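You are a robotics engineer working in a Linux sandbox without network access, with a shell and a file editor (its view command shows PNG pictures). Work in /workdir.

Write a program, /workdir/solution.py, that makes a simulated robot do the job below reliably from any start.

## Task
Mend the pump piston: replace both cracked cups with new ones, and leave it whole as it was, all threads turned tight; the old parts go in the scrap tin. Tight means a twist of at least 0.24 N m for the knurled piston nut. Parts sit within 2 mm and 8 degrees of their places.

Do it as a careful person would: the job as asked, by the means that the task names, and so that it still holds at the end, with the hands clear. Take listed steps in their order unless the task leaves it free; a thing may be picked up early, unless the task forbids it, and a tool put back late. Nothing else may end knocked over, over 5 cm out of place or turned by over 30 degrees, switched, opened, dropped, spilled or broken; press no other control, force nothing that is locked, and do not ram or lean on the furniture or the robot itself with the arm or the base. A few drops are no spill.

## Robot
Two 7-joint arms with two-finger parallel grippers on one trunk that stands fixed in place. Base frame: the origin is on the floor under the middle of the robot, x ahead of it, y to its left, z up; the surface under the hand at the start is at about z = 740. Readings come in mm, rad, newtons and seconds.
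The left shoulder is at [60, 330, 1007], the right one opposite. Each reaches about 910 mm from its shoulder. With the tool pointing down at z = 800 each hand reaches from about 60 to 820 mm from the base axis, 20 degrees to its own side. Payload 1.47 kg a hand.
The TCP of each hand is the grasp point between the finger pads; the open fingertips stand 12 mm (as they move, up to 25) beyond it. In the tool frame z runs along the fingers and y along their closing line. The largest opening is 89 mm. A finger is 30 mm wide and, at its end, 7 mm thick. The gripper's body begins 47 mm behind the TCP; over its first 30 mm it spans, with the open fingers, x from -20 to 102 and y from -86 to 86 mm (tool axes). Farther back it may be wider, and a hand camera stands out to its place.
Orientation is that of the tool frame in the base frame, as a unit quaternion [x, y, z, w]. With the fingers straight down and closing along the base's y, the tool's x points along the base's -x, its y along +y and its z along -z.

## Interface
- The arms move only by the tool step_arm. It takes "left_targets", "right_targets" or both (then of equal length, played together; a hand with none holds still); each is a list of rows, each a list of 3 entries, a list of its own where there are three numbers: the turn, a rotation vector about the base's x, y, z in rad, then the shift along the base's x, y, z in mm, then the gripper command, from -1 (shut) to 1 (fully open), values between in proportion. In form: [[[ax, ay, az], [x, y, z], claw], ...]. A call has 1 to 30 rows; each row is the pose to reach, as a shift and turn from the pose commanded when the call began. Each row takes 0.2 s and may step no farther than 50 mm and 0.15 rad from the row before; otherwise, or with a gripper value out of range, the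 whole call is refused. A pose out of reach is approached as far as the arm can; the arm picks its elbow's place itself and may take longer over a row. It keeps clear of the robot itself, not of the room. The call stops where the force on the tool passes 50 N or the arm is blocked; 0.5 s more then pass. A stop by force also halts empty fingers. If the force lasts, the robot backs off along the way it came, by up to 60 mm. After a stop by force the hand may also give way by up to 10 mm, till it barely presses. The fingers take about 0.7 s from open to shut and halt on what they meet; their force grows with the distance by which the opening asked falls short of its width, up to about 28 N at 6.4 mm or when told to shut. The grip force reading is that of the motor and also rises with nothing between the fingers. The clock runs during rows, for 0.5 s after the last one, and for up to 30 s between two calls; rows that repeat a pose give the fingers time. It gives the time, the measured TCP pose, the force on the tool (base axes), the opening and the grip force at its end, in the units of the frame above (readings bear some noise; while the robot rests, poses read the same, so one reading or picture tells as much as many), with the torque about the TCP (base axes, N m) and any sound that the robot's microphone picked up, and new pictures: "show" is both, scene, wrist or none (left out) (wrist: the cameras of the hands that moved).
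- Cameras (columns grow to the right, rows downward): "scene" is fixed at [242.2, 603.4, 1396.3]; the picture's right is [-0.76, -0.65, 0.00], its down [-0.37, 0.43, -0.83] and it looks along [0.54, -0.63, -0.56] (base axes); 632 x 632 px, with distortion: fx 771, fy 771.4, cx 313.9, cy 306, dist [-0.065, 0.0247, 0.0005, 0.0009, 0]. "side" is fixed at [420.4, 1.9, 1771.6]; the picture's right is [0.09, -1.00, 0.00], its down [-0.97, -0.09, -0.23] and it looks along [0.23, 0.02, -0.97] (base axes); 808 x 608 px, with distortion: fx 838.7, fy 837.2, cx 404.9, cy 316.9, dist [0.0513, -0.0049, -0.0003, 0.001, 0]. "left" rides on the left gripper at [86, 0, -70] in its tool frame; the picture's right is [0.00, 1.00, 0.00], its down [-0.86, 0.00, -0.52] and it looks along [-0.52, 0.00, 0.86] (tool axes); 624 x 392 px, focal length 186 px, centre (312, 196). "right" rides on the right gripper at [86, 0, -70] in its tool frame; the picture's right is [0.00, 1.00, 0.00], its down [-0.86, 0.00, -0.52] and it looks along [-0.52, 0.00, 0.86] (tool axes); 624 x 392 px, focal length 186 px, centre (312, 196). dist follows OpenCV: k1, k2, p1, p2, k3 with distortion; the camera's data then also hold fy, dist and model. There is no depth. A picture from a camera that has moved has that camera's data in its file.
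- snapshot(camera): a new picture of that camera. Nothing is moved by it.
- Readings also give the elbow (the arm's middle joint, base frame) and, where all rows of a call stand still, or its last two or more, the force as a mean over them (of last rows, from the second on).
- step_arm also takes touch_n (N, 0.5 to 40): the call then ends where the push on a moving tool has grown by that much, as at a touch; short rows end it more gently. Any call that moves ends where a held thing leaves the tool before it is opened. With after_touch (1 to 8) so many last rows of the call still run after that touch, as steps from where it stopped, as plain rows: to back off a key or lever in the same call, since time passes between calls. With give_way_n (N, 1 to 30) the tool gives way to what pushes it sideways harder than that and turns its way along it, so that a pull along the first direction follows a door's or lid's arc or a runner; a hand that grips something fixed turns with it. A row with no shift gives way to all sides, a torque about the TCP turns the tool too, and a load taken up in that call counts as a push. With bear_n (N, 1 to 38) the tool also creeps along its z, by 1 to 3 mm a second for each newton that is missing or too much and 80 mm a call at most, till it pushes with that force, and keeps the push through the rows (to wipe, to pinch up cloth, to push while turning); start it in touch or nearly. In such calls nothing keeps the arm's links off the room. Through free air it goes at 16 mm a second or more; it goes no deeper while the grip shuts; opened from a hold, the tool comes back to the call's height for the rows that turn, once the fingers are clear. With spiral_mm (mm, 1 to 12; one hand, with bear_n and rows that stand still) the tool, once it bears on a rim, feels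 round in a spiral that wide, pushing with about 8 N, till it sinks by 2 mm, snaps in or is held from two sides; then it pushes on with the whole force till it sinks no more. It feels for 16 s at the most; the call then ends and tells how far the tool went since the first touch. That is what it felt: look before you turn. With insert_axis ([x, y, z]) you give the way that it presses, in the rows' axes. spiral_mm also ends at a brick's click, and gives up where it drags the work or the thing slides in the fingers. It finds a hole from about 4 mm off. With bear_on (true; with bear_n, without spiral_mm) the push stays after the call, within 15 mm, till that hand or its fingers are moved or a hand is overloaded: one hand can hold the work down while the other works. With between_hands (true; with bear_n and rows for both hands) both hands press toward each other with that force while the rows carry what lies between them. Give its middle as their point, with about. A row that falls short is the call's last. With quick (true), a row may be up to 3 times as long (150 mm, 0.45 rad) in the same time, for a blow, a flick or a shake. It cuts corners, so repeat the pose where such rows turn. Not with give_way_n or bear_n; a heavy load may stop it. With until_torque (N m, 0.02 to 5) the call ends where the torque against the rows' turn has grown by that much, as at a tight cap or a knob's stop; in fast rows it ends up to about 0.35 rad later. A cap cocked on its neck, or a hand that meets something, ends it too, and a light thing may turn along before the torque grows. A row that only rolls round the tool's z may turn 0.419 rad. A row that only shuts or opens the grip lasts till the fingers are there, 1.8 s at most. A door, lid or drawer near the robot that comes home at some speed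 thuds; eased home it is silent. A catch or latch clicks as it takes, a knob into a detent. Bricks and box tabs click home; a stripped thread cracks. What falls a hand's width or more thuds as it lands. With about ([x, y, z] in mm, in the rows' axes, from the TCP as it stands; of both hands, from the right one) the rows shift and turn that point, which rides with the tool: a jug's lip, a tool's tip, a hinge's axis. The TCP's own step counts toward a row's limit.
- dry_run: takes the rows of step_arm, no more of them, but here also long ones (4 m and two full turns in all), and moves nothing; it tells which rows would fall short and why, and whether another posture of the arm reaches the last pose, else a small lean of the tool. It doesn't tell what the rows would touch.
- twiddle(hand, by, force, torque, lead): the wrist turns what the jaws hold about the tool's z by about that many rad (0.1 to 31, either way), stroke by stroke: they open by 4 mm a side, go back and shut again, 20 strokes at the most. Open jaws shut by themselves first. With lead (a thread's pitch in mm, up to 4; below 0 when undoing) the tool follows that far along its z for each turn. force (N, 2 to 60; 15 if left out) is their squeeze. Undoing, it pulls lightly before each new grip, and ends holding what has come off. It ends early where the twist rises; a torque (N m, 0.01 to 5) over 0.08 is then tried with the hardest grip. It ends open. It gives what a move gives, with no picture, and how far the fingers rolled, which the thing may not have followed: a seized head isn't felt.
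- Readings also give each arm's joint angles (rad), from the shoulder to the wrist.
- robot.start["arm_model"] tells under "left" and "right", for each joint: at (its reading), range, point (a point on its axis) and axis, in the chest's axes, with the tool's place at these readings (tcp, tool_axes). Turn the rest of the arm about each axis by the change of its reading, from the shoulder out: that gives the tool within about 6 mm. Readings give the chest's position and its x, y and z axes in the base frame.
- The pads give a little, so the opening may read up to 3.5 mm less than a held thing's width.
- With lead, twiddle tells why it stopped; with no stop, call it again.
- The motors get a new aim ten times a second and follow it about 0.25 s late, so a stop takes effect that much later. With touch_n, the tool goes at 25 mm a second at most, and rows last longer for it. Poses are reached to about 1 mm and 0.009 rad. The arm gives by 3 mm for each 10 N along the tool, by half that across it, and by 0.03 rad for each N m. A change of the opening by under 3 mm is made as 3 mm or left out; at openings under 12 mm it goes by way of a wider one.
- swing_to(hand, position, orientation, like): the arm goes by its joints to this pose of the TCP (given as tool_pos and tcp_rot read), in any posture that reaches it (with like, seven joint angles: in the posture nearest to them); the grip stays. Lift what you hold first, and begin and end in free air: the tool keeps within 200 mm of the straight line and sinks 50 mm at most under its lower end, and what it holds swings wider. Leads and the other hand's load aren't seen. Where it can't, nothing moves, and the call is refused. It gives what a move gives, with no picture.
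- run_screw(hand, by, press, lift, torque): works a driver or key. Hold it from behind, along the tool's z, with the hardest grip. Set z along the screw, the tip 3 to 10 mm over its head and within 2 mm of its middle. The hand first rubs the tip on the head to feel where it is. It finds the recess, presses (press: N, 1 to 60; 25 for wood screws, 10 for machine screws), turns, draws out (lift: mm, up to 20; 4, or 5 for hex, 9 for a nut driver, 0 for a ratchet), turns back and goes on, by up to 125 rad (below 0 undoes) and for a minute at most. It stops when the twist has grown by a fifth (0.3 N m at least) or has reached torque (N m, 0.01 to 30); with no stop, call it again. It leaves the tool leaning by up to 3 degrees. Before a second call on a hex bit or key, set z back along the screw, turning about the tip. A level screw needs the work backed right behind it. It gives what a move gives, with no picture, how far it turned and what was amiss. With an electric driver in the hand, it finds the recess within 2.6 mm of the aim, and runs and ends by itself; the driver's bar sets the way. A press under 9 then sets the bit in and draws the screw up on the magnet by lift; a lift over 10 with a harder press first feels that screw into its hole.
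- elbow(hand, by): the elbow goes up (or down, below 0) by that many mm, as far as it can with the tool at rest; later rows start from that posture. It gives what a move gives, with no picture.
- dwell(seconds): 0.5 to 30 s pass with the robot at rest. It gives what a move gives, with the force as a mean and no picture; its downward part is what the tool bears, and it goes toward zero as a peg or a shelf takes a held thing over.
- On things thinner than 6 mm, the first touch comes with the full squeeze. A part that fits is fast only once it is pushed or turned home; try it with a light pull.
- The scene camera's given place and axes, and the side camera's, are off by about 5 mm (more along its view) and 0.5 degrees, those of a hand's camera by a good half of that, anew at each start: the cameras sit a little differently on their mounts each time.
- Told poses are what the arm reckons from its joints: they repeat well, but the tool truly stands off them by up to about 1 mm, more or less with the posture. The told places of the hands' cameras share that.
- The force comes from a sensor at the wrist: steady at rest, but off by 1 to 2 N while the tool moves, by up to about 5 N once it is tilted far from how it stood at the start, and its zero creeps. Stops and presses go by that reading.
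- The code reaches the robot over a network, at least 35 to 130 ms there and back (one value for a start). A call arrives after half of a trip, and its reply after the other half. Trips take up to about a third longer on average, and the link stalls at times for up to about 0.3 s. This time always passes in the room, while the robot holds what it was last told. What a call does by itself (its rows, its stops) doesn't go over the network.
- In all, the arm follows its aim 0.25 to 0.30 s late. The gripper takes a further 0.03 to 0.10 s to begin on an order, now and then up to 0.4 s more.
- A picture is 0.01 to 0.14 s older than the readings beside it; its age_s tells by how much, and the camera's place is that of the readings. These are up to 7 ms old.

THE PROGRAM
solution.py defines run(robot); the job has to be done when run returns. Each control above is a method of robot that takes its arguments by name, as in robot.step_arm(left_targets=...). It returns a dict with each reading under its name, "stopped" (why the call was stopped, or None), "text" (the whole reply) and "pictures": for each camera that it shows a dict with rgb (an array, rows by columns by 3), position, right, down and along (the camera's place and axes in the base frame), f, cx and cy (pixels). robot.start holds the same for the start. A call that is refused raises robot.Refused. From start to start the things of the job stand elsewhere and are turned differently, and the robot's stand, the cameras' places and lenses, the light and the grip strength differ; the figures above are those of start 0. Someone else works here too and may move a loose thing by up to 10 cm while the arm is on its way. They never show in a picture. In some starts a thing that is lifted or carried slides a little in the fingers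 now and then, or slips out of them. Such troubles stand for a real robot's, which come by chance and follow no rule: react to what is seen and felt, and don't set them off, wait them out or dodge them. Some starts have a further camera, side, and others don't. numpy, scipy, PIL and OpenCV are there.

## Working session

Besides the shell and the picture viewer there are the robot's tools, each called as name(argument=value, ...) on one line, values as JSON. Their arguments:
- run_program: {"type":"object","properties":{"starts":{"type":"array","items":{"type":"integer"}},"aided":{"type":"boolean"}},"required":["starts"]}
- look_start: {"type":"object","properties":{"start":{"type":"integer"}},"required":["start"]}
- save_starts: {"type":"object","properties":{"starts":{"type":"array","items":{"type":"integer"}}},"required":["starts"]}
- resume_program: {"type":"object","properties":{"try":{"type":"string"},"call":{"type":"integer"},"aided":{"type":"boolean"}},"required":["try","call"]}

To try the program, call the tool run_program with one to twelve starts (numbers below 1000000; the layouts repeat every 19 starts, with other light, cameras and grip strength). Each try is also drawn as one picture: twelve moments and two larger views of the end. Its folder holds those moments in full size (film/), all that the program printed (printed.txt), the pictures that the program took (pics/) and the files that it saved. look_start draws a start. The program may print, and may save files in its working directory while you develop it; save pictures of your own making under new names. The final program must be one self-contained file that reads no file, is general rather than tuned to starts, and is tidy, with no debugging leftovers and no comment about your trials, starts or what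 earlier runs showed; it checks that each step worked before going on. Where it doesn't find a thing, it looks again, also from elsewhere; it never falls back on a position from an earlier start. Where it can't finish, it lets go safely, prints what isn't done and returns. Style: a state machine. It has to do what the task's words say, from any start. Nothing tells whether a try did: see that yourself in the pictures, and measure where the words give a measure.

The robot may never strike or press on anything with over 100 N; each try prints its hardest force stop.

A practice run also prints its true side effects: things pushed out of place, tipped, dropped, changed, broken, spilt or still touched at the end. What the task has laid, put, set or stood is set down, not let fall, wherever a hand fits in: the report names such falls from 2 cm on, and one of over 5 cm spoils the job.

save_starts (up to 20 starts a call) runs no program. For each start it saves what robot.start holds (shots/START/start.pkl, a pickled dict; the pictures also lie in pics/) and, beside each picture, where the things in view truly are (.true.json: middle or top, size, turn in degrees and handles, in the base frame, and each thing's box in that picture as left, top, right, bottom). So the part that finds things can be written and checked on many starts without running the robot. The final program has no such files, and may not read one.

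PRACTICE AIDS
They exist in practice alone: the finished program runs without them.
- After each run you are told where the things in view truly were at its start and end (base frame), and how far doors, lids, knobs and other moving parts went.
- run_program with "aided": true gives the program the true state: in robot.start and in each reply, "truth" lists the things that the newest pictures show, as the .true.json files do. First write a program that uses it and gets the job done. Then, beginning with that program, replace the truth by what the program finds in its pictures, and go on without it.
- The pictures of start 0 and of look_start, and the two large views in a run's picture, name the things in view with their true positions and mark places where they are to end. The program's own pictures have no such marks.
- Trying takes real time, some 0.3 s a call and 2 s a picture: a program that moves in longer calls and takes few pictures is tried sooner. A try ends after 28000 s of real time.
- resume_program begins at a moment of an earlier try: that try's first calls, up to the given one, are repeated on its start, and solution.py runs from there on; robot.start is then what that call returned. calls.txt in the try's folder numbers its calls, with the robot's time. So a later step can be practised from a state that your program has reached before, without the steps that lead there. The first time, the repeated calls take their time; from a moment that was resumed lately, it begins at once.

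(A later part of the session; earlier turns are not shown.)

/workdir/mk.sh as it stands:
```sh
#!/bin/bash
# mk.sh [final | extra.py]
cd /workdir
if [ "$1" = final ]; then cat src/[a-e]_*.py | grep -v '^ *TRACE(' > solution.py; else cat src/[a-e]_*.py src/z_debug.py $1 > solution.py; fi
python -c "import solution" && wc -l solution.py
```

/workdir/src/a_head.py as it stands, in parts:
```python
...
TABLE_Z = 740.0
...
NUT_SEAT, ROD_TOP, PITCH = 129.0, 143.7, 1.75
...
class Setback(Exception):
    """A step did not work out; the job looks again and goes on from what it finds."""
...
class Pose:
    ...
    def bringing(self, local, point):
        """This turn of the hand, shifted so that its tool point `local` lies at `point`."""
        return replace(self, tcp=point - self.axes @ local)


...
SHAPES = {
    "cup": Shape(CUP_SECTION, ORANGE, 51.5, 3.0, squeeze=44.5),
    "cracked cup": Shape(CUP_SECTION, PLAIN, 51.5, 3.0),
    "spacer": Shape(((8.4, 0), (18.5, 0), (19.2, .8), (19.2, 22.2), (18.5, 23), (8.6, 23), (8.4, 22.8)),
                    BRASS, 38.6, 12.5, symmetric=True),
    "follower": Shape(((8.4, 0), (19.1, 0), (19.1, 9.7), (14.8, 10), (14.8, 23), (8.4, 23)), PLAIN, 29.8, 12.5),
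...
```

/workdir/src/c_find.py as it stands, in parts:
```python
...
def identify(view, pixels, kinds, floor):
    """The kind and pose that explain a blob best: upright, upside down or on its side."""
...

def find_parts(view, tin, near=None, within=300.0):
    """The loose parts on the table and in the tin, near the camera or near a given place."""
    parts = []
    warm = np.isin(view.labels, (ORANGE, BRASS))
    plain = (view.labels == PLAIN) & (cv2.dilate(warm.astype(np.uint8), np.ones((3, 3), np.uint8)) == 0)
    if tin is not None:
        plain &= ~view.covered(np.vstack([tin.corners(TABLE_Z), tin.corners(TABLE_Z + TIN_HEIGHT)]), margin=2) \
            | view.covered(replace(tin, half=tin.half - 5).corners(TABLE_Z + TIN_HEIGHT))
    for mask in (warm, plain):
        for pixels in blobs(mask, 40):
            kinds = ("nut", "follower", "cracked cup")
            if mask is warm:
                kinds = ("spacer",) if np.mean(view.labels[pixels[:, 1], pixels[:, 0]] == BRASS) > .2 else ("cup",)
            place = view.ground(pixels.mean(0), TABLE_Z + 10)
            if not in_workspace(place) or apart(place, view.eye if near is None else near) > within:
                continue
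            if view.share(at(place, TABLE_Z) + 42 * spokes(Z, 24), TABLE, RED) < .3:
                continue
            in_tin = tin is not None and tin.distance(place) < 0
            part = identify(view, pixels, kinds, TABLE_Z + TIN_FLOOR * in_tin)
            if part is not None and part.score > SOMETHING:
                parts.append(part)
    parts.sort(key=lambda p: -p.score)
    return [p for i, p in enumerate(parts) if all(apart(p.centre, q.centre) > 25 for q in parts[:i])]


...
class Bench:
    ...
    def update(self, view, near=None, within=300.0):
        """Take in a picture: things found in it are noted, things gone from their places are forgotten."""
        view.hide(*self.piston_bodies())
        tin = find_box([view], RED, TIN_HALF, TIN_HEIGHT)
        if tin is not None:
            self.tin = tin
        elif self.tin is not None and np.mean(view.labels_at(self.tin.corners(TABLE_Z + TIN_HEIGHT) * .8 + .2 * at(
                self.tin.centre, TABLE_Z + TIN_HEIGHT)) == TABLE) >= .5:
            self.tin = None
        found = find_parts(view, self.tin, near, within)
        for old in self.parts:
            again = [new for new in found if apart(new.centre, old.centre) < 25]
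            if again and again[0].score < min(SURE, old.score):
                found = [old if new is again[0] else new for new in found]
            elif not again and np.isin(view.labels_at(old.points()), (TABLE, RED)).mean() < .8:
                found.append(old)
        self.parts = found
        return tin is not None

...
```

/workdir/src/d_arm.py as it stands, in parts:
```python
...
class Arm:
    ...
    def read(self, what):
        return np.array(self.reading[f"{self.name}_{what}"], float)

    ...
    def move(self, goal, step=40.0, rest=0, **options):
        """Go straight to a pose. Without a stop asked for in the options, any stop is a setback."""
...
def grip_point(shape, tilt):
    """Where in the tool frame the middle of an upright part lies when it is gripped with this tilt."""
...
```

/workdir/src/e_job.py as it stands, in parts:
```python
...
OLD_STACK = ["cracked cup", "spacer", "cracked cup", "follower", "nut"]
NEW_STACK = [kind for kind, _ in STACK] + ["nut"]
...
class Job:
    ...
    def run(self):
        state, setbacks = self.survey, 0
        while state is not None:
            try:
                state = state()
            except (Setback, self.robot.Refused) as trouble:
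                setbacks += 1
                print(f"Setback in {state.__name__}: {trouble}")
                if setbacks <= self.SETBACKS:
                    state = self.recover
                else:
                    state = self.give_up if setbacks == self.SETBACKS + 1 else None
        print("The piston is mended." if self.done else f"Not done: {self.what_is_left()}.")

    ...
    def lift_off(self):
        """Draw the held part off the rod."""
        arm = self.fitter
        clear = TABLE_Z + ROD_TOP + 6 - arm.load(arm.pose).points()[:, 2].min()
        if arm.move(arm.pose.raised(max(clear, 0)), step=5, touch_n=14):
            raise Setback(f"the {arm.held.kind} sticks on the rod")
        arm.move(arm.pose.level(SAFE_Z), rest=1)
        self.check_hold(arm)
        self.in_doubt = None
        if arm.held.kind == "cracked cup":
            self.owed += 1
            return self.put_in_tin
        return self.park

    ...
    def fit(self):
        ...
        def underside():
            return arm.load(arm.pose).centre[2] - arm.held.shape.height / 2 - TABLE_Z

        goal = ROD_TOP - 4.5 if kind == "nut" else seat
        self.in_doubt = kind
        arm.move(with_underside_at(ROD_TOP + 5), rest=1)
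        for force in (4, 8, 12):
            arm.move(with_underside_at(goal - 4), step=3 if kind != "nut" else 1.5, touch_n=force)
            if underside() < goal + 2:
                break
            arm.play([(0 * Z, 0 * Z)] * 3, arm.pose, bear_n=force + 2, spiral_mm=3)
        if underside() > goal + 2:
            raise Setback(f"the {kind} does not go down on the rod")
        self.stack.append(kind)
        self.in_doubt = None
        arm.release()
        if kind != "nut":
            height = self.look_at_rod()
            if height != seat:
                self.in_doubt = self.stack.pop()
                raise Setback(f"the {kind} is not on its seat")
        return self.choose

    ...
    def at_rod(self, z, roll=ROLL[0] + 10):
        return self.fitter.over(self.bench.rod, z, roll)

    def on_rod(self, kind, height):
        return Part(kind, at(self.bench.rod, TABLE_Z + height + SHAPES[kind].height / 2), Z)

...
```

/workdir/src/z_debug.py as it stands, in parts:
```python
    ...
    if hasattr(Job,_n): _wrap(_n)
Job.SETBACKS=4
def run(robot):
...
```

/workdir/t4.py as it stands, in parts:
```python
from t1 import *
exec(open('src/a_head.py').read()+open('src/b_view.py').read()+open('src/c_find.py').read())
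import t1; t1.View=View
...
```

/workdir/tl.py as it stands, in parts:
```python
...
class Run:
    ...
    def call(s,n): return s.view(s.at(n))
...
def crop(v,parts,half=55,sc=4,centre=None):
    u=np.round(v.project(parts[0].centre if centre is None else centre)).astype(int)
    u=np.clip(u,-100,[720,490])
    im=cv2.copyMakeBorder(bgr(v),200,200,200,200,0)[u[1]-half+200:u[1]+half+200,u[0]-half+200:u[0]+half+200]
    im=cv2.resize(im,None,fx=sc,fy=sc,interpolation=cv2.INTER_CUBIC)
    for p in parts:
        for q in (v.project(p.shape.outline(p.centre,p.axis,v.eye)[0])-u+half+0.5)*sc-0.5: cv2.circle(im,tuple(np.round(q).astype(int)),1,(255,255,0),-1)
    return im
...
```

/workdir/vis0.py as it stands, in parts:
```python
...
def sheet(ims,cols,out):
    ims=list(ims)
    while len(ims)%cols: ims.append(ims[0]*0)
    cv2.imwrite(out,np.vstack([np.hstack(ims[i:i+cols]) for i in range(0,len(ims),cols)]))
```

```bash
cd /workdir && sed -n '425,476p;596,606p;663,676p;699,752p' runs/009_start1/log.txt | cut -c1-330
```

```text
== fetch ['cup', 'spacer', 'cup', 'follower'] owed 0 doubt None
 300 t=452.6 r step n1 d=[0.0, 0.0, 16.3] w=0.00 p=[649.3, -10.5, 935.5] F=[0.0, 0.3, 0.2] Tz=0.01 g=65.6/0.1 j7=-2.52 el=1176   
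 301 t=454.2 r step n5 d=[-129.3, -71.0, 0.0] w=0.17 p=[520.2, -80.8, 935.7] F=[0.5, 0.4, -0.2] Tz=0.0 g=65.6/0.1 j7=-2.65 el=1283   
 302 t=455.2 r step n1 d=[0.0, 0.0, 0.0] w=0.00 p=[520.2, -81.0, 935.4] F=[0.5, 0.1, -0.3] Tz=0.0 g=51.6/0.1 j7=-2.65 el=1283   
 303 look right
  BENCH ([730.0, -239.3], 88, False) [('nut', 521.8, -81.7, 1.0, 0.88), ('cracked cup', 731.3, -207.4, 1.0, 0.8), ('cracked cup', 735.1, -281.9, 1.0, 0.77)] 0.2s
 304 t=457.4 r step n6 d=[1.3, -1.1, -134.8] w=0.00 p=[521.6, -82.5, 800.7] F=[0.3, 0.0, 0.1] Tz=0.0 g=51.6/0.0 j7=-2.72 el=1254   
 305 look right
  BENCH ([730.0, -239.3], 88, False) [('nut', 520.8, -81.4, 1.0, 0.77), ('cracked cup', 731.3, -207.4, 1.0, 0.8), ('cracked cup', 735.1, -281.9, 1.0, 0.77)] 0.2s
  PICK nut [520.8, -81.4, 747.5] 0.77 TRUE knurled piston nut [520.0, -81.0, 747.0] tilt 0 z [740.0, 755.0]
 306 t=460.0 r step n8 d=[-1.0, 0.3, -34.0] w=0.00 p=[520.6, -82.2, 766.8] F=[-0.1, 0.2, 0.0] Tz=0.01 g=51.6/0.0 j7=-2.73 el=1242 {'touch_n': 6}  
 307 t=461.5 r step n1 d=[0.0, 0.0, 0.0] w=0.00 p=[520.7, -81.9, 767.2] F=[0.0, -0.3, 0.1] Tz=0.0 g=35.6/28.6 j7=-2.73 el=1242   
 308 look right
  HOLD nut exp [520.6, -82.2, 747.8] d_tool [2.74, 0.0, -3.26] lean 0 score 0.78 TRUE knurled piston nut [520.0, -82.0, 748.0] tilt 0 z [740.0, 755.0]
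  BENCH ([730.0, -239.3], 88, False) [('cracked cup', 731.3, -207.4, 1.0, 0.8), ('cracked cup', 735.1, -281.9, 1.0, 0.77)] 0.0s
 309 t=462.8 r step n2 d=[0.0, 0.0, 30.0] w=0.00 p=[520.6, -82.2, 796.6] F=[0.5, -0.1, -1.6] Tz=0.01 g=35.6/27.9 j7=-2.71 el=1253   
== fit ['cup', 'spacer', 'cup', 'follower'] owed 0 doubt None
 310 t=464.2 r step n4 d=[0.0, 0.0, 138.8] w=0.00 p=[519.9, -82.4, 936.2] F=[0.3, -0.1, -1.7] Tz=0.0 g=35.6/28.2 j7=-2.65 el=1283   
 311 t=465.9 r step n5 d=[129.1, 71.7, 0.0] w=0.17 p=[635.3, -18.0, 936.6] F=[0.5, 0.1, 0.1] Tz=0.01 g=0.0/22.3 j7=-2.54 el=1197  stopped in row 4 (right hand): the held thing left the tool; the commanded pose is now the measured one ['heard: thud']
!! SETBACK the nut slipped out of the right hand
== recover ['cup', 'spacer', 'cup', 'follower'] owed 0 doubt None
 312 t=467.4 r step n1 d=[0.0, 0.0, 0.0] w=0.00 p=[635.4, -18.5, 936.9] F=[0.4, 0.3, 0.2] Tz=-0.01 g=65.9/0.0 j7=-2.54 el=1197   
 313 t=468.2 r step n1 d=[0.0, 0.0, 0.0] w=0.00 p=[635.4, -18.5, 936.9] F=[0.7, 0.1, -0.1] Tz=0.0 g=65.9/0.1 j7=-2.54 el=1197   
== fetch ['cup', 'spacer', 'cup', 'follower'] owed 0 doubt None
 314 t=470.6 r step n9 d=[-305.3, -182.0, -0.6] w=0.10 p=[328.9, -200.7, 935.1] F=[0.0, -0.1, -0.4] Tz=0.0 g=65.9/0.1 j7=-2.49 el=1278   
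 315 t=471.6 r step n2 d=[0.0, 0.0, -6.0] w=0.00 p=[329.9, -200.0, 929.8] F=[0.4, 0.0, -0.2] Tz=-0.01 g=65.9/0.0 j7=-2.49 el=1280   
 316 look right
  BENCH ([728.7, -243.2], 89, True) [('cracked cup', 731.3, -207.4, 1.0, 0.8), ('cracked cup', 735.1, -281.9, 1.0, 0.77)] 0.2s
 317 t=472.8 r step n1 d=[0.0, 0.0, 6.0] w=0.00 p=[329.8, -200.2, 935.6] F=[0.0, -0.1, -0.1] Tz=0.0 g=65.9/0.1 j7=-2.49 el=1279   
 318 t=474.8 r step n7 d=[210.0, 50.0, 84.0] w=0.45 p=[540.8, -149.8, 1019.7] F=[0.6, -0.1, -0.4] Tz=0.0 g=65.9/0.1 j7=-2.31 el=1304   
 319 look right
  BENCH ([729.5, -241.0], 89, True) [('cracked cup', 731.2, -205.9, 1.0, 0.87), ('cracked cup', 732.5, -281.0, 1.0, 0.83), ('nut', 567.5, -11.7, 1.0, 0.81)] 0.3s
 320 t=477.9 r step n6 d=[24.1, 138.2, -84.0] w=0.27 p=[564.0, -11.2, 935.4] F=[0.6, -0.2, -0.3] Tz=0.01 g=65.9/0.1 j7=-2.47 el=1272   
 321 t=478.9 r step n1 d=[0.0, 0.0, 0.0] w=0.00 p=[564.0, -11.5, 935.7] F=[0.7, -0.3, -0.2] Tz=0.01 g=52.1/0.1 j7=-2.47 el=1272   
 322 look right
  BENCH ([727.9, -238.7], 89, True) [('follower', 564.1, -11.5, -1.0, 0.82), ('cracked cup', 731.2, -205.9, 1.0, 0.87), ('cracked cup', 732.5, -281.0, 1.0, 0.83)] 0.2s
== fetch ['cup', 'spacer', 'cup', 'follower'] owed 0 doubt None
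 323 t=481.5 r step n8 d=[-234.1, -188.2, 0.0] w=0.28 p=[329.3, -200.5, 936.0] F=[0.4, 0.3, 0.0] Tz=0.0 g=52.1/0.1 j7=-2.53 el=1280   
 324 t=482.6 r step n2 d=[0.0, 0.0, -6.0] w=0.00 p=[329.9, -200.1, 929.5] F=[0.6, -0.4, 0.2] Tz=0.0 g=52.1/0.1 j7=-2.53 el=1282   
 325 look right
  BENCH ([728.1, -243.6], 88, True) [('follower', 564.1, -11.5, -1.0, 0.82), ('cracked cup', 731.2, -205.9, 1.0, 0.87), ('cracked cup', 732.5, -281.0, 1.0, 0.83)] 0.3s
 326 t=483.8 r step n1 d=[0.0, 0.0, 6.0] w=0.00 p=[330.4, -199.9, 936.5] F=[0.2, -0.1, -0.3] Tz=0.0 g=52.1/0.1 j7=-2.53 el=1281   
 327 t=485.9 r step n7 d=[210.0, 50.0, 84.0] w=0.45 p=[540.4, -150.0, 1019.7] F=[0.3, 0.0, -0.2] Tz=0.0 g=52.1/0.0 j7=-2.32 el=1304   
 328 look right
  BENCH ([729.8, -241.1], 90, True) [('nut', 567.4, -11.4, 1.0, 0.88), ('cracked cup', 731.9, -205.5, 1.0, 0.87), ('cracked cup', 732.8, -280.8, 1.0, 0.84)] 0.3s
 329 t=488.9 r step n6 d=[24.0, 138.4, -84.0] w=0.27 p=[563.6, -11.4, 935.3] F=[0.5, 0.2, -0.3] Tz=0.0 g=52.1/0.1 j7=-2.46 el=1272   
 330 t=489.8 r step n1 d=[0.0, 0.0, 0.0] w=0.00 p=[563.6, -11.9, 935.6] F=[0.4, 0.1, 0.0] Tz=0.0 g=52.1/0.1 j7=-2.46 el=1272   
 331 look right
  BENCH ([728.2, -239.5], 89, True) [('follower', 563.7, -11.4, -1.0, 0.85), ('cracked cup', 731.9, -205.5, 1.0, 0.87), ('cracked cup', 732.8, -280.8, 1.0, 0.84)] 0.2s
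== fetch ['cup', 'spacer', 'cup', 'follower'] owed 0 doubt None
 332 t=492.5 r step n8 d=[-234.0, -188.4, 0.0] w=0.28 p=[329.9, -200.0, 935.7] F=[0.6, 0.1, 0.2] Tz=0.01 g=52.1/0.1 j7=-2.58 el=1282   
 333 t=493.5 r step n2 d=[0.0, 0.0, -6.0] w=0.00 p=[330.0, -199.9, 929.8] F=[0.5, 0.1, 0.2] Tz=0.0 g=52.1/0.1 j7=-2.58 el=1283   
  PICK nut [519.2, -81.2, 747.5] 0.82 TRUE knurled piston nut [518.0, -81.0, 747.0] tilt 180 z [740.0, 755.0]
 415 t=585.8 r step n8 d=[-0.7, 0.6, -34.0] w=0.00 p=[518.4, -81.1, 767.4] F=[0.5, 0.0, 0.7] Tz=0.0 g=52.4/0.1 j7=-2.23 el=1225 {'touch_n': 6}  
 416 t=586.8 r step n1 d=[0.0, 0.0, 0.0] w=0.00 p=[518.4, -80.9, 767.6] F=[0.6, 0.4, 0.2] Tz=-0.01 g=35.9/28.5 j7=-2.23 el=1225   
 417 look right
  HOLD nut exp [518.4, -81.5, 748.2] d_tool [1.96, -0.0, -2.26] lean 0 score 0.75 TRUE knurled piston nut [518.0, -81.0, 748.0] tilt 180 z [740.0, 755.0]
  BENCH ([730.6, -241.1], 90, False) [('cracked cup', 732.3, -205.9, 1.0, 0.86), ('cracked cup', 732.8, -281.1, 1.0, 0.85)] 0.1s
 418 t=588.4 r step n2 d=[0.0, 0.0, 30.0] w=0.00 p=[518.8, -80.7, 797.3] F=[0.2, 0.2, 0.2] Tz=0.0 g=0.0/21.9 j7=-2.26 el=1237  stopped in row 2 (right hand): the held thing left the tool; the commanded pose is now the measured one 
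!! SETBACK the nut slipped out of the right hand
== recover ['cup', 'spacer', 'cup', 'follower'] owed 0 doubt None
 419 t=589.6 r step n1 d=[0.0, 0.0, 0.0] w=0.00 p=[518.9, -80.6, 797.3] F=[0.1, 0.0, 0.2] Tz=-0.01 g=65.9/0.2 j7=-2.26 el=1237   
 420 t=591.6 r step n7 d=[0.0, 0.0, 138.7] w=0.00 p=[518.4, -81.0, 935.9] F=[0.3, -1.1, -0.2] Tz=0.0 g=65.9/0.0 j7=-2.42 el=1277   
  PICK nut [518.2, -72.4, 747.5] 0.80 TRUE knurled piston nut [517.0, -72.0, 747.0] tilt 180 z [740.0, 755.0]
 460 t=648.6 r step n8 d=[-0.6, 0.7, -34.0] w=0.00 p=[518.1, -71.9, 767.6] F=[0.1, -0.1, -0.1] Tz=0.0 g=52.1/0.1 j7=-2.18 el=1216 {'touch_n': 6}  
 461 t=650.4 r step n1 d=[0.0, 0.0, 0.0] w=0.00 p=[518.1, -72.0, 767.2] F=[0.2, 0.0, 0.3] Tz=0.0 g=35.6/27.5 j7=-2.18 el=1216   
 462 look right
  HOLD nut exp [518.1, -72.6, 747.8] d_tool [1.93, 0.0, -2.33] lean 0 score 0.77 TRUE knurled piston nut [517.0, -72.0, 748.0] tilt 180 z [740.0, 755.0]
  BENCH ([729.9, -239.7], 90, False) [('cracked cup', 730.8, -280.1, 1.0, 0.9), ('cracked cup', 730.3, -204.7, -1.0, 0.87)] 0.1s
 463 t=651.8 r step n2 d=[0.0, 0.0, 30.0] w=0.00 p=[518.1, -72.9, 797.5] F=[0.3, -0.3, -1.3] Tz=0.0 g=35.6/28.2 j7=-2.21 el=1229   
== fit ['cup', 'spacer', 'cup', 'follower'] owed 0 doubt None
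 464 t=653.2 r step n4 d=[0.0, 0.0, 138.8] w=0.00 p=[518.2, -72.5, 936.4] F=[0.5, -0.1, -1.0] Tz=0.0 g=35.6/27.7 j7=-2.37 el=1270   
 465 t=654.9 r step n5 d=[131.7, 62.8, 0.0] w=0.19 p=[643.4, -13.0, 936.6] F=[-0.1, 0.0, 0.0] Tz=0.0 g=0.0/16.4 j7=-2.21 el=1168  stopped in row 4 (right hand): the held thing left the tool; the commanded pose is now the measured one ['heard: thud']
!! SETBACK the nut slipped out of the right hand
== recover ['cup', 'spacer', 'cup', 'follower'] owed 0 doubt None
 466 t=656.3 r step n1 d=[0.0, 0.0, 0.0] w=0.00 p=[643.3, -12.8, 936.4] F=[0.1, 0.2, 0.2] Tz=0.0 g=65.9/0.0 j7=-2.21 el=1168   
 467 t=657.2 r step n1 d=[0.0, 0.0, 0.0] w=0.00 p=[643.2, -12.8, 936.4] F=[0.3, 0.0, 0.2] Tz=0.01 g=65.9/0.1 j7=-2.21 el=1168   
  PICK nut [557.3, -56.7, 747.5] 0.77 TRUE knurled piston nut [557.0, -56.0, 747.0] tilt 180 z [740.0, 755.0]
 483 t=682.7 r step n8 d=[-0.7, 0.2, -34.0] w=0.00 p=[557.3, -57.0, 767.3] F=[-0.2, 0.4, 0.0] Tz=0.01 g=51.3/0.0 j7=-1.87 el=1196 {'touch_n': 6}  
 484 t=683.9 r step n1 d=[0.0, 0.0, 0.0] w=0.00 p=[557.3, -56.9, 767.6] F=[-0.1, 0.3, 0.2] Tz=0.01 g=35.1/27.6 j7=-1.87 el=1196   
 485 look right
  HOLD nut exp [557.0, -57.2, 748.3] d_tool [2.59, 0.0, -2.44] lean 0 score 0.81 TRUE knurled piston nut [556.0, -57.0, 748.0] tilt 180 z [740.0, 755.0]
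  BENCH ([730.1, -239.7], 90, False) [('cracked cup', 731.0, -280.3, 1.0, 0.91), ('cracked cup', 730.6, -204.9, -1.0, 0.89)] 0.0s
 486 t=685.1 r step n2 d=[0.0, 0.0, 30.0] w=0.00 p=[557.0, -56.8, 797.1] F=[0.0, 0.2, -0.8] Tz=0.0 g=35.1/28.2 j7=-1.90 el=1208   
== fit ['cup', 'spacer', 'cup', 'follower'] owed 0 doubt None
 487 t=686.6 r step n4 d=[0.0, 0.0, 138.8] w=0.00 p=[557.2, -56.3, 935.6] F=[0.2, 0.0, -1.4] Tz=0.01 g=35.1/27.2 j7=-2.00 el=1247   
 488 t=688.0 r step n4 d=[92.6, 47.1, 0.0] w=0.17 p=[649.9, -9.1, 936.0] F=[0.1, 0.0, -1.3] Tz=0.0 g=35.1/28.0 j7=-2.20 el=1157   
 489 look right
  HOLD nut exp [649.7, -9.7, 916.5] d_tool [0.63, -0.0, -0.3] lean 0 score 0.72 TRUE knurled piston nut [649.0, -9.0, 916.0] tilt 180 z [908.0, 923.0]
  BENCH ([728.6, -239.5], 89, True) [('cracked cup', 730.0, -207.0, 1.0, 0.86), ('cracked cup', 731.0, -280.3, 1.0, 0.91)] 0.1s
 490 t=689.4 r step n2 d=[0.0, 0.0, -20.1] w=0.00 p=[649.8, -10.0, 915.9] F=[0.4, 0.1, -0.8] Tz=0.01 g=35.1/27.9 j7=-2.19 el=1156   
 491 t=691.9 r step n9 d=[0.0, 0.0, -13.5] w=0.00 p=[650.3, -9.3, 902.5] F=[0.2, -0.1, -1.0] Tz=-0.01 g=35.1/27.8 j7=-2.19 el=1154 {'touch_n': 4}  
 492 t=692.9 r step n1 d=[0.0, 0.0, 0.0] w=0.00 p=[650.3, -9.2, 902.6] F=[0.3, -0.1, 0.0] Tz=0.0 g=49.7/0.1 j7=-2.19 el=1154   
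== screw_on ['cup', 'spacer', 'cup', 'follower', 'nut'] owed 0 doubt None
 493 t=693.7 r step n1 d=[0.0, 0.0, 17.3] w=0.00 p=[649.8, -9.7, 919.7] F=[0.1, 0.5, -0.1] Tz=0.01 g=49.7/0.0 j7=-2.20 el=1157   
 494 t=694.7 r step n2 d=[0.0, 0.0, 0.0] w=0.00 p=[649.9, -9.7, 919.8] F=[0.0, 0.2, 0.1] Tz=0.01 g=49.7/0.1 j7=-2.20 el=1156   
 495 t=695.9 r step n1 d=[0.0, 0.0, 0.0] w=0.00 p=[649.9, -9.7, 919.8] F=[0.3, 0.1, 0.1] Tz=0.01 g=65.6/0.1 j7=-2.20 el=1157   
 496 look right
  ROD nut 129.0 (np.float64(131.0), np.float64(0.8203710299722916)) TRUE knurled piston nut [650.0, -10.0, 876.0] tilt 180 z [869.0, 884.0]
  BENCH ([729.3, -238.9], 88, True) [('cracked cup', 730.8, -206.9, 1.0, 0.84), ('cracked cup', 731.0, -280.3, 1.0, 0.91)] 0.1s
== tighten ['cup', 'spacer', 'cup', 'follower', 'nut'] owed 0 doubt None
 497 t=700.7 r step n19 d=[0.0, 0.0, 0.0] w=2.44 p=[649.4, -9.5, 919.8] F=[-0.3, 0.2, 0.0] Tz=0.0 g=65.6/0.1 j7=0.13 el=1173   
 498 t=703.4 r twid n1 d=[0.0, 0.0, 0.0] w=0.00 p=[650.0, -9.7, 920.2] F=[0.1, -0.1, -0.1] Tz=0.01 g=0.0/22.8 j7=0.13 el=1172 {'hand': 'right', 'by': 9.42477796076938, 'force': 14, 'torque': 0.36, 'lead': 1.75} the jaws are shut, and hold nothing ['fingers rolled: 0.0', 'strokes: 0']
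 499 t=704.2 r step n1 d=[0.0, 0.0, -0.5] w=0.00 p=[650.0, -9.7, 919.2] F=[0.2, -0.3, -0.2] Tz=0.01 g=0.0/22.6 j7=0.13 el=1172   
 500 t=708.8 r step n20 d=[-0.1, 0.0, 0.0] w=2.45 p=[649.5, -9.8, 919.4] F=[-0.2, 0.3, 0.1] Tz=0.0 g=0.0/22.7 j7=-2.21 el=1159   
 501 t=710.2 r step n1 d=[0.0, 0.0, 0.0] w=0.00 p=[649.7, -10.0, 919.7] F=[0.0, 0.3, 0.1] Tz=0.0 g=65.9/0.1 j7=-2.21 el=1159   
 502 look right
  ROD nut 129.0 (np.float64(131.4), np.float64(0.7608666593799611)) TRUE knurled piston nut [650.0, -10.0, 876.0] tilt 180 z [869.0, 884.0]
  BENCH ([729.5, -239.4], 88, True) [('cracked cup', 731.3, -207.4, 1.0, 0.82), ('cracked cup', 731.0, -280.3, 1.0, 0.91)] 0.1s
!! SETBACK the nut has not come to a stop
== recover ['cup', 'spacer', 'cup', 'follower', 'nut'] owed 0 doubt None
 503 t=711.6 r step n1 d=[0.0, 0.0, 0.0] w=0.00 p=[649.7, -10.0, 919.7] F=[-0.2, 0.1, -0.1] Tz=0.01 g=75.9/0.1 j7=-2.21 el=1159   
 504 t=712.4 r step n1 d=[0.0, 0.0, 16.3] w=0.00 p=[650.1, -9.3, 934.6] F=[0.2, -0.2, -0.3] Tz=0.01 g=75.9/0.1 j7=-2.22 el=1160   
== screw_on ['cup', 'spacer', 'cup', 'follower', 'nut'] owed 0 doubt None
 505 t=713.2 r step n1 d=[0.0, 0.0, -16.3] w=0.00 p=[649.8, -9.2, 920.3] F=[0.0, 0.2, 0.4] Tz=0.01 g=75.9/0.0 j7=-2.21 el=1159   
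 506 t=714.3 r step n2 d=[0.2, 0.3, 0.0] w=0.00 p=[649.7, -9.2, 919.9] F=[0.1, 0.2, 0.0] Tz=0.0 g=75.9/0.0 j7=-2.21 el=1159   
 507 look right
  ROD nut 129.0 (np.float64(131.0), np.float64(0.8109650017187553)) TRUE knurled piston nut [650.0, -10.0, 876.0] tilt 180 z [869.0, 884.0]
  BENCH ([730.2, -239.3], 88, True) [('cracked cup', 731.2, -207.3, 1.0, 0.85), ('cracked cup', 731.0, -280.3, 1.0, 0.91)] 0.1s
== tighten ['cup', 'spacer', 'cup', 'follower', 'nut'] owed 0 doubt None
 508 t=719.0 r step n19 d=[0.0, 0.0, 0.0] w=2.44 p=[650.2, -9.6, 920.2] F=[0.2, 0.5, 0.1] Tz=0.0 g=75.9/0.1 j7=0.12 el=1174   
 509 t=721.8 r twid n1 d=[0.0, 0.0, 0.0] w=0.00 p=[650.0, -9.5, 919.9] F=[0.1, 0.3, -0.3] Tz=0.0 g=0.0/14.4 j7=0.12 el=1174 {'hand': 'right', 'by': 9.42477796076938, 'force': 14, 'torque': 0.36, 'lead': 1.75} the jaws are shut, and hold nothing ['fingers rolled: 0.0', 'strokes: 0']
 510 t=722.6 r step n1 d=[0.0, 0.0, -0.2] w=0.00 p=[650.0, -9.5, 919.9] F=[-0.3, 0.2, -0.4] Tz=0.0 g=0.0/14.8 j7=0.12 el=1174   
 511 t=727.3 r step n20 d=[-0.1, -0.2, 0.0] w=2.44 p=[650.2, -9.6, 919.6] F=[0.2, 0.4, -0.3] Tz=0.0 g=0.0/14.4 j7=-2.21 el=1160   
 512 t=728.5 r step n1 d=[0.0, 0.0, 0.0] w=0.00 p=[650.2, -9.6, 919.3] F=[0.0, 0.3, -0.2] Tz=0.0 g=65.9/0.1 j7=-2.21 el=1160   
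 513 look right
  ROD nut 129.0 (np.float64(131.4), np.float64(0.7977850608209576)) TRUE knurled piston nut [650.0, -10.0, 876.0] tilt 180 z [869.0, 884.0]
  BENCH ([729.6, -238.5], 87, True) [('cracked cup', 730.9, -207.4, 1.0, 0.88), ('cracked cup', 731.0, -280.3, 1.0, 0.91)] 0.1s
!! SETBACK the nut has not come to a stop
== give_up ['cup', 'spacer', 'cup', 'follower', 'nut'] owed 0 doubt None
 514 t=729.6 r step n1 d=[0.0, 0.0, 16.3] w=0.00 p=[649.5, -9.8, 935.2] F=[0.1, 0.1, -0.5] Tz=0.0 g=65.9/0.1 j7=-2.22 el=1162   
```

```bash
cd /workdir && grep -n "look" runs/009_start1/log.txt | awk '{print $2}' | tr '\n' ' '; cat > t6.py <<'EOF'
from tl import *
R=Run('009_start1')
ims=[]
for n,c in ((303,(520,-81,747.5)),(305,(520,-81,747.5)),(308,(520,-82,748)),(92,(520,-80,915)),(33,(650,-10,876)),(412,(518,-81,747.5)),(414,(518,-81,747.5)),(417,(518,-81,748)),(489,(649,-9,916)),(496,(650,-10,876))):
    v=R.call(n); ims.append(crop(v,[],half=38,sc=5,centre=np.array(c,float)))
sheet(ims,5,'/tmp/a.png')
EOF
python t6.py
```

```text
7 8 11 15 16 19 21 23 25 27 29 33 90 92 97 102 109 111 116 121 128 130 136 142 149 151 156 161 168 170 176 183 185 188 192 197 202 204 207 211 219 223 225 228 232 240 245 247 250 254 259 264 266 269 273 279 283 285 288 292 299 303 305 308 316 319 322 325 328 331 334 337 340 343 346 349 351 354 358 363 367 370 373 376 379 382 385 388 391 394 397 400 403 406 409 412 414 417 423 426 429 432 435 437 439 443 446 449 451 453 457 459 462 470 473 475 477 480 482 485 489 496 502 507 513 
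```

View /tmp/a.png

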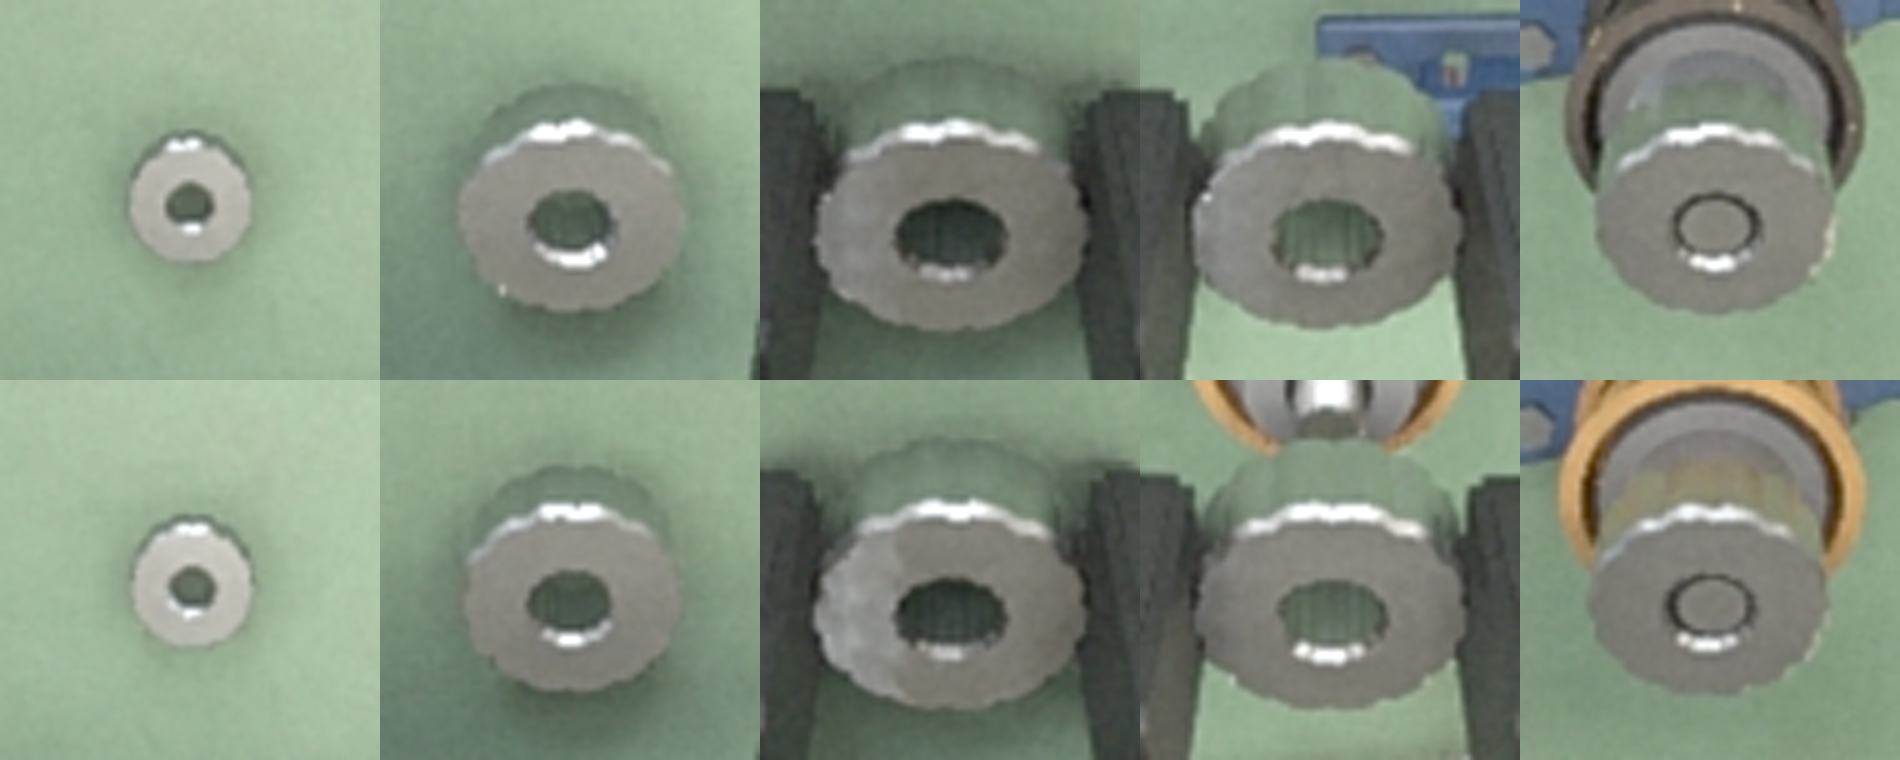

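```bash
cd /workdir && python - <<'EOF'
import re
p='src/e_job.py'; s=open(p).read()
s=s.replace("""        arm = self.fitter
        arm.move(self.at_rod(arm.pose.tcp[2], 180))
        arm.reading""","""        arm = self.fitter
        nut = self.on_rod("nut", NUT_SEAT)
        arm.move(self.at_rod(0, 180).bringing(grip_point(nut.shape, 0), nut.centre), rest=1)
        arm.reading""")
s=s.replace("""        if underside() > goal + 2:
            raise Setback(f"the {kind} does not go down on the rod")
""","""        if underside() > goal + 2:
            raise Setback(f"the {kind} does not go down on the rod")
        if kind == "nut" and underside() < goal - 3:
            print("nut passes the thread"); return None
""")
s=s.replace("""            try:
                state = state()""","""            try:
                self.bench.kinds = [k for k in SHAPES if self.stack.count(k) < max(OLD_STACK.count(k), NEW_STACK.count(k)) or k == "cracked cup"]
                self.steps = getattr(self, "steps", 0) + 1
                if self.steps > 90:
                    break
                state = state()""")
open(p,'w').write(s)
p='src/c_find.py'; s=open(p).read()
s=s.replace("def find_parts(view, tin, near=None, within=300.0):","def find_parts(view, tin, loose, near=None, within=300.0):")
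s=s.replace("part = identify(view, pixels, kinds, TABLE_Z","part = identify(view, pixels, [k for k in kinds if k in loose], TABLE_Z")
s=s.replace("find_parts(view, self.tin, near, within)","find_parts(view, self.tin, self.kinds, near, within)")
open(p,'w').write(s)
EOF
sed -i 's/Job.SETBACKS=4/Job.SETBACKS=6/' src/z_debug.py; ./mk.sh
```

```text
1348 solution.py
```

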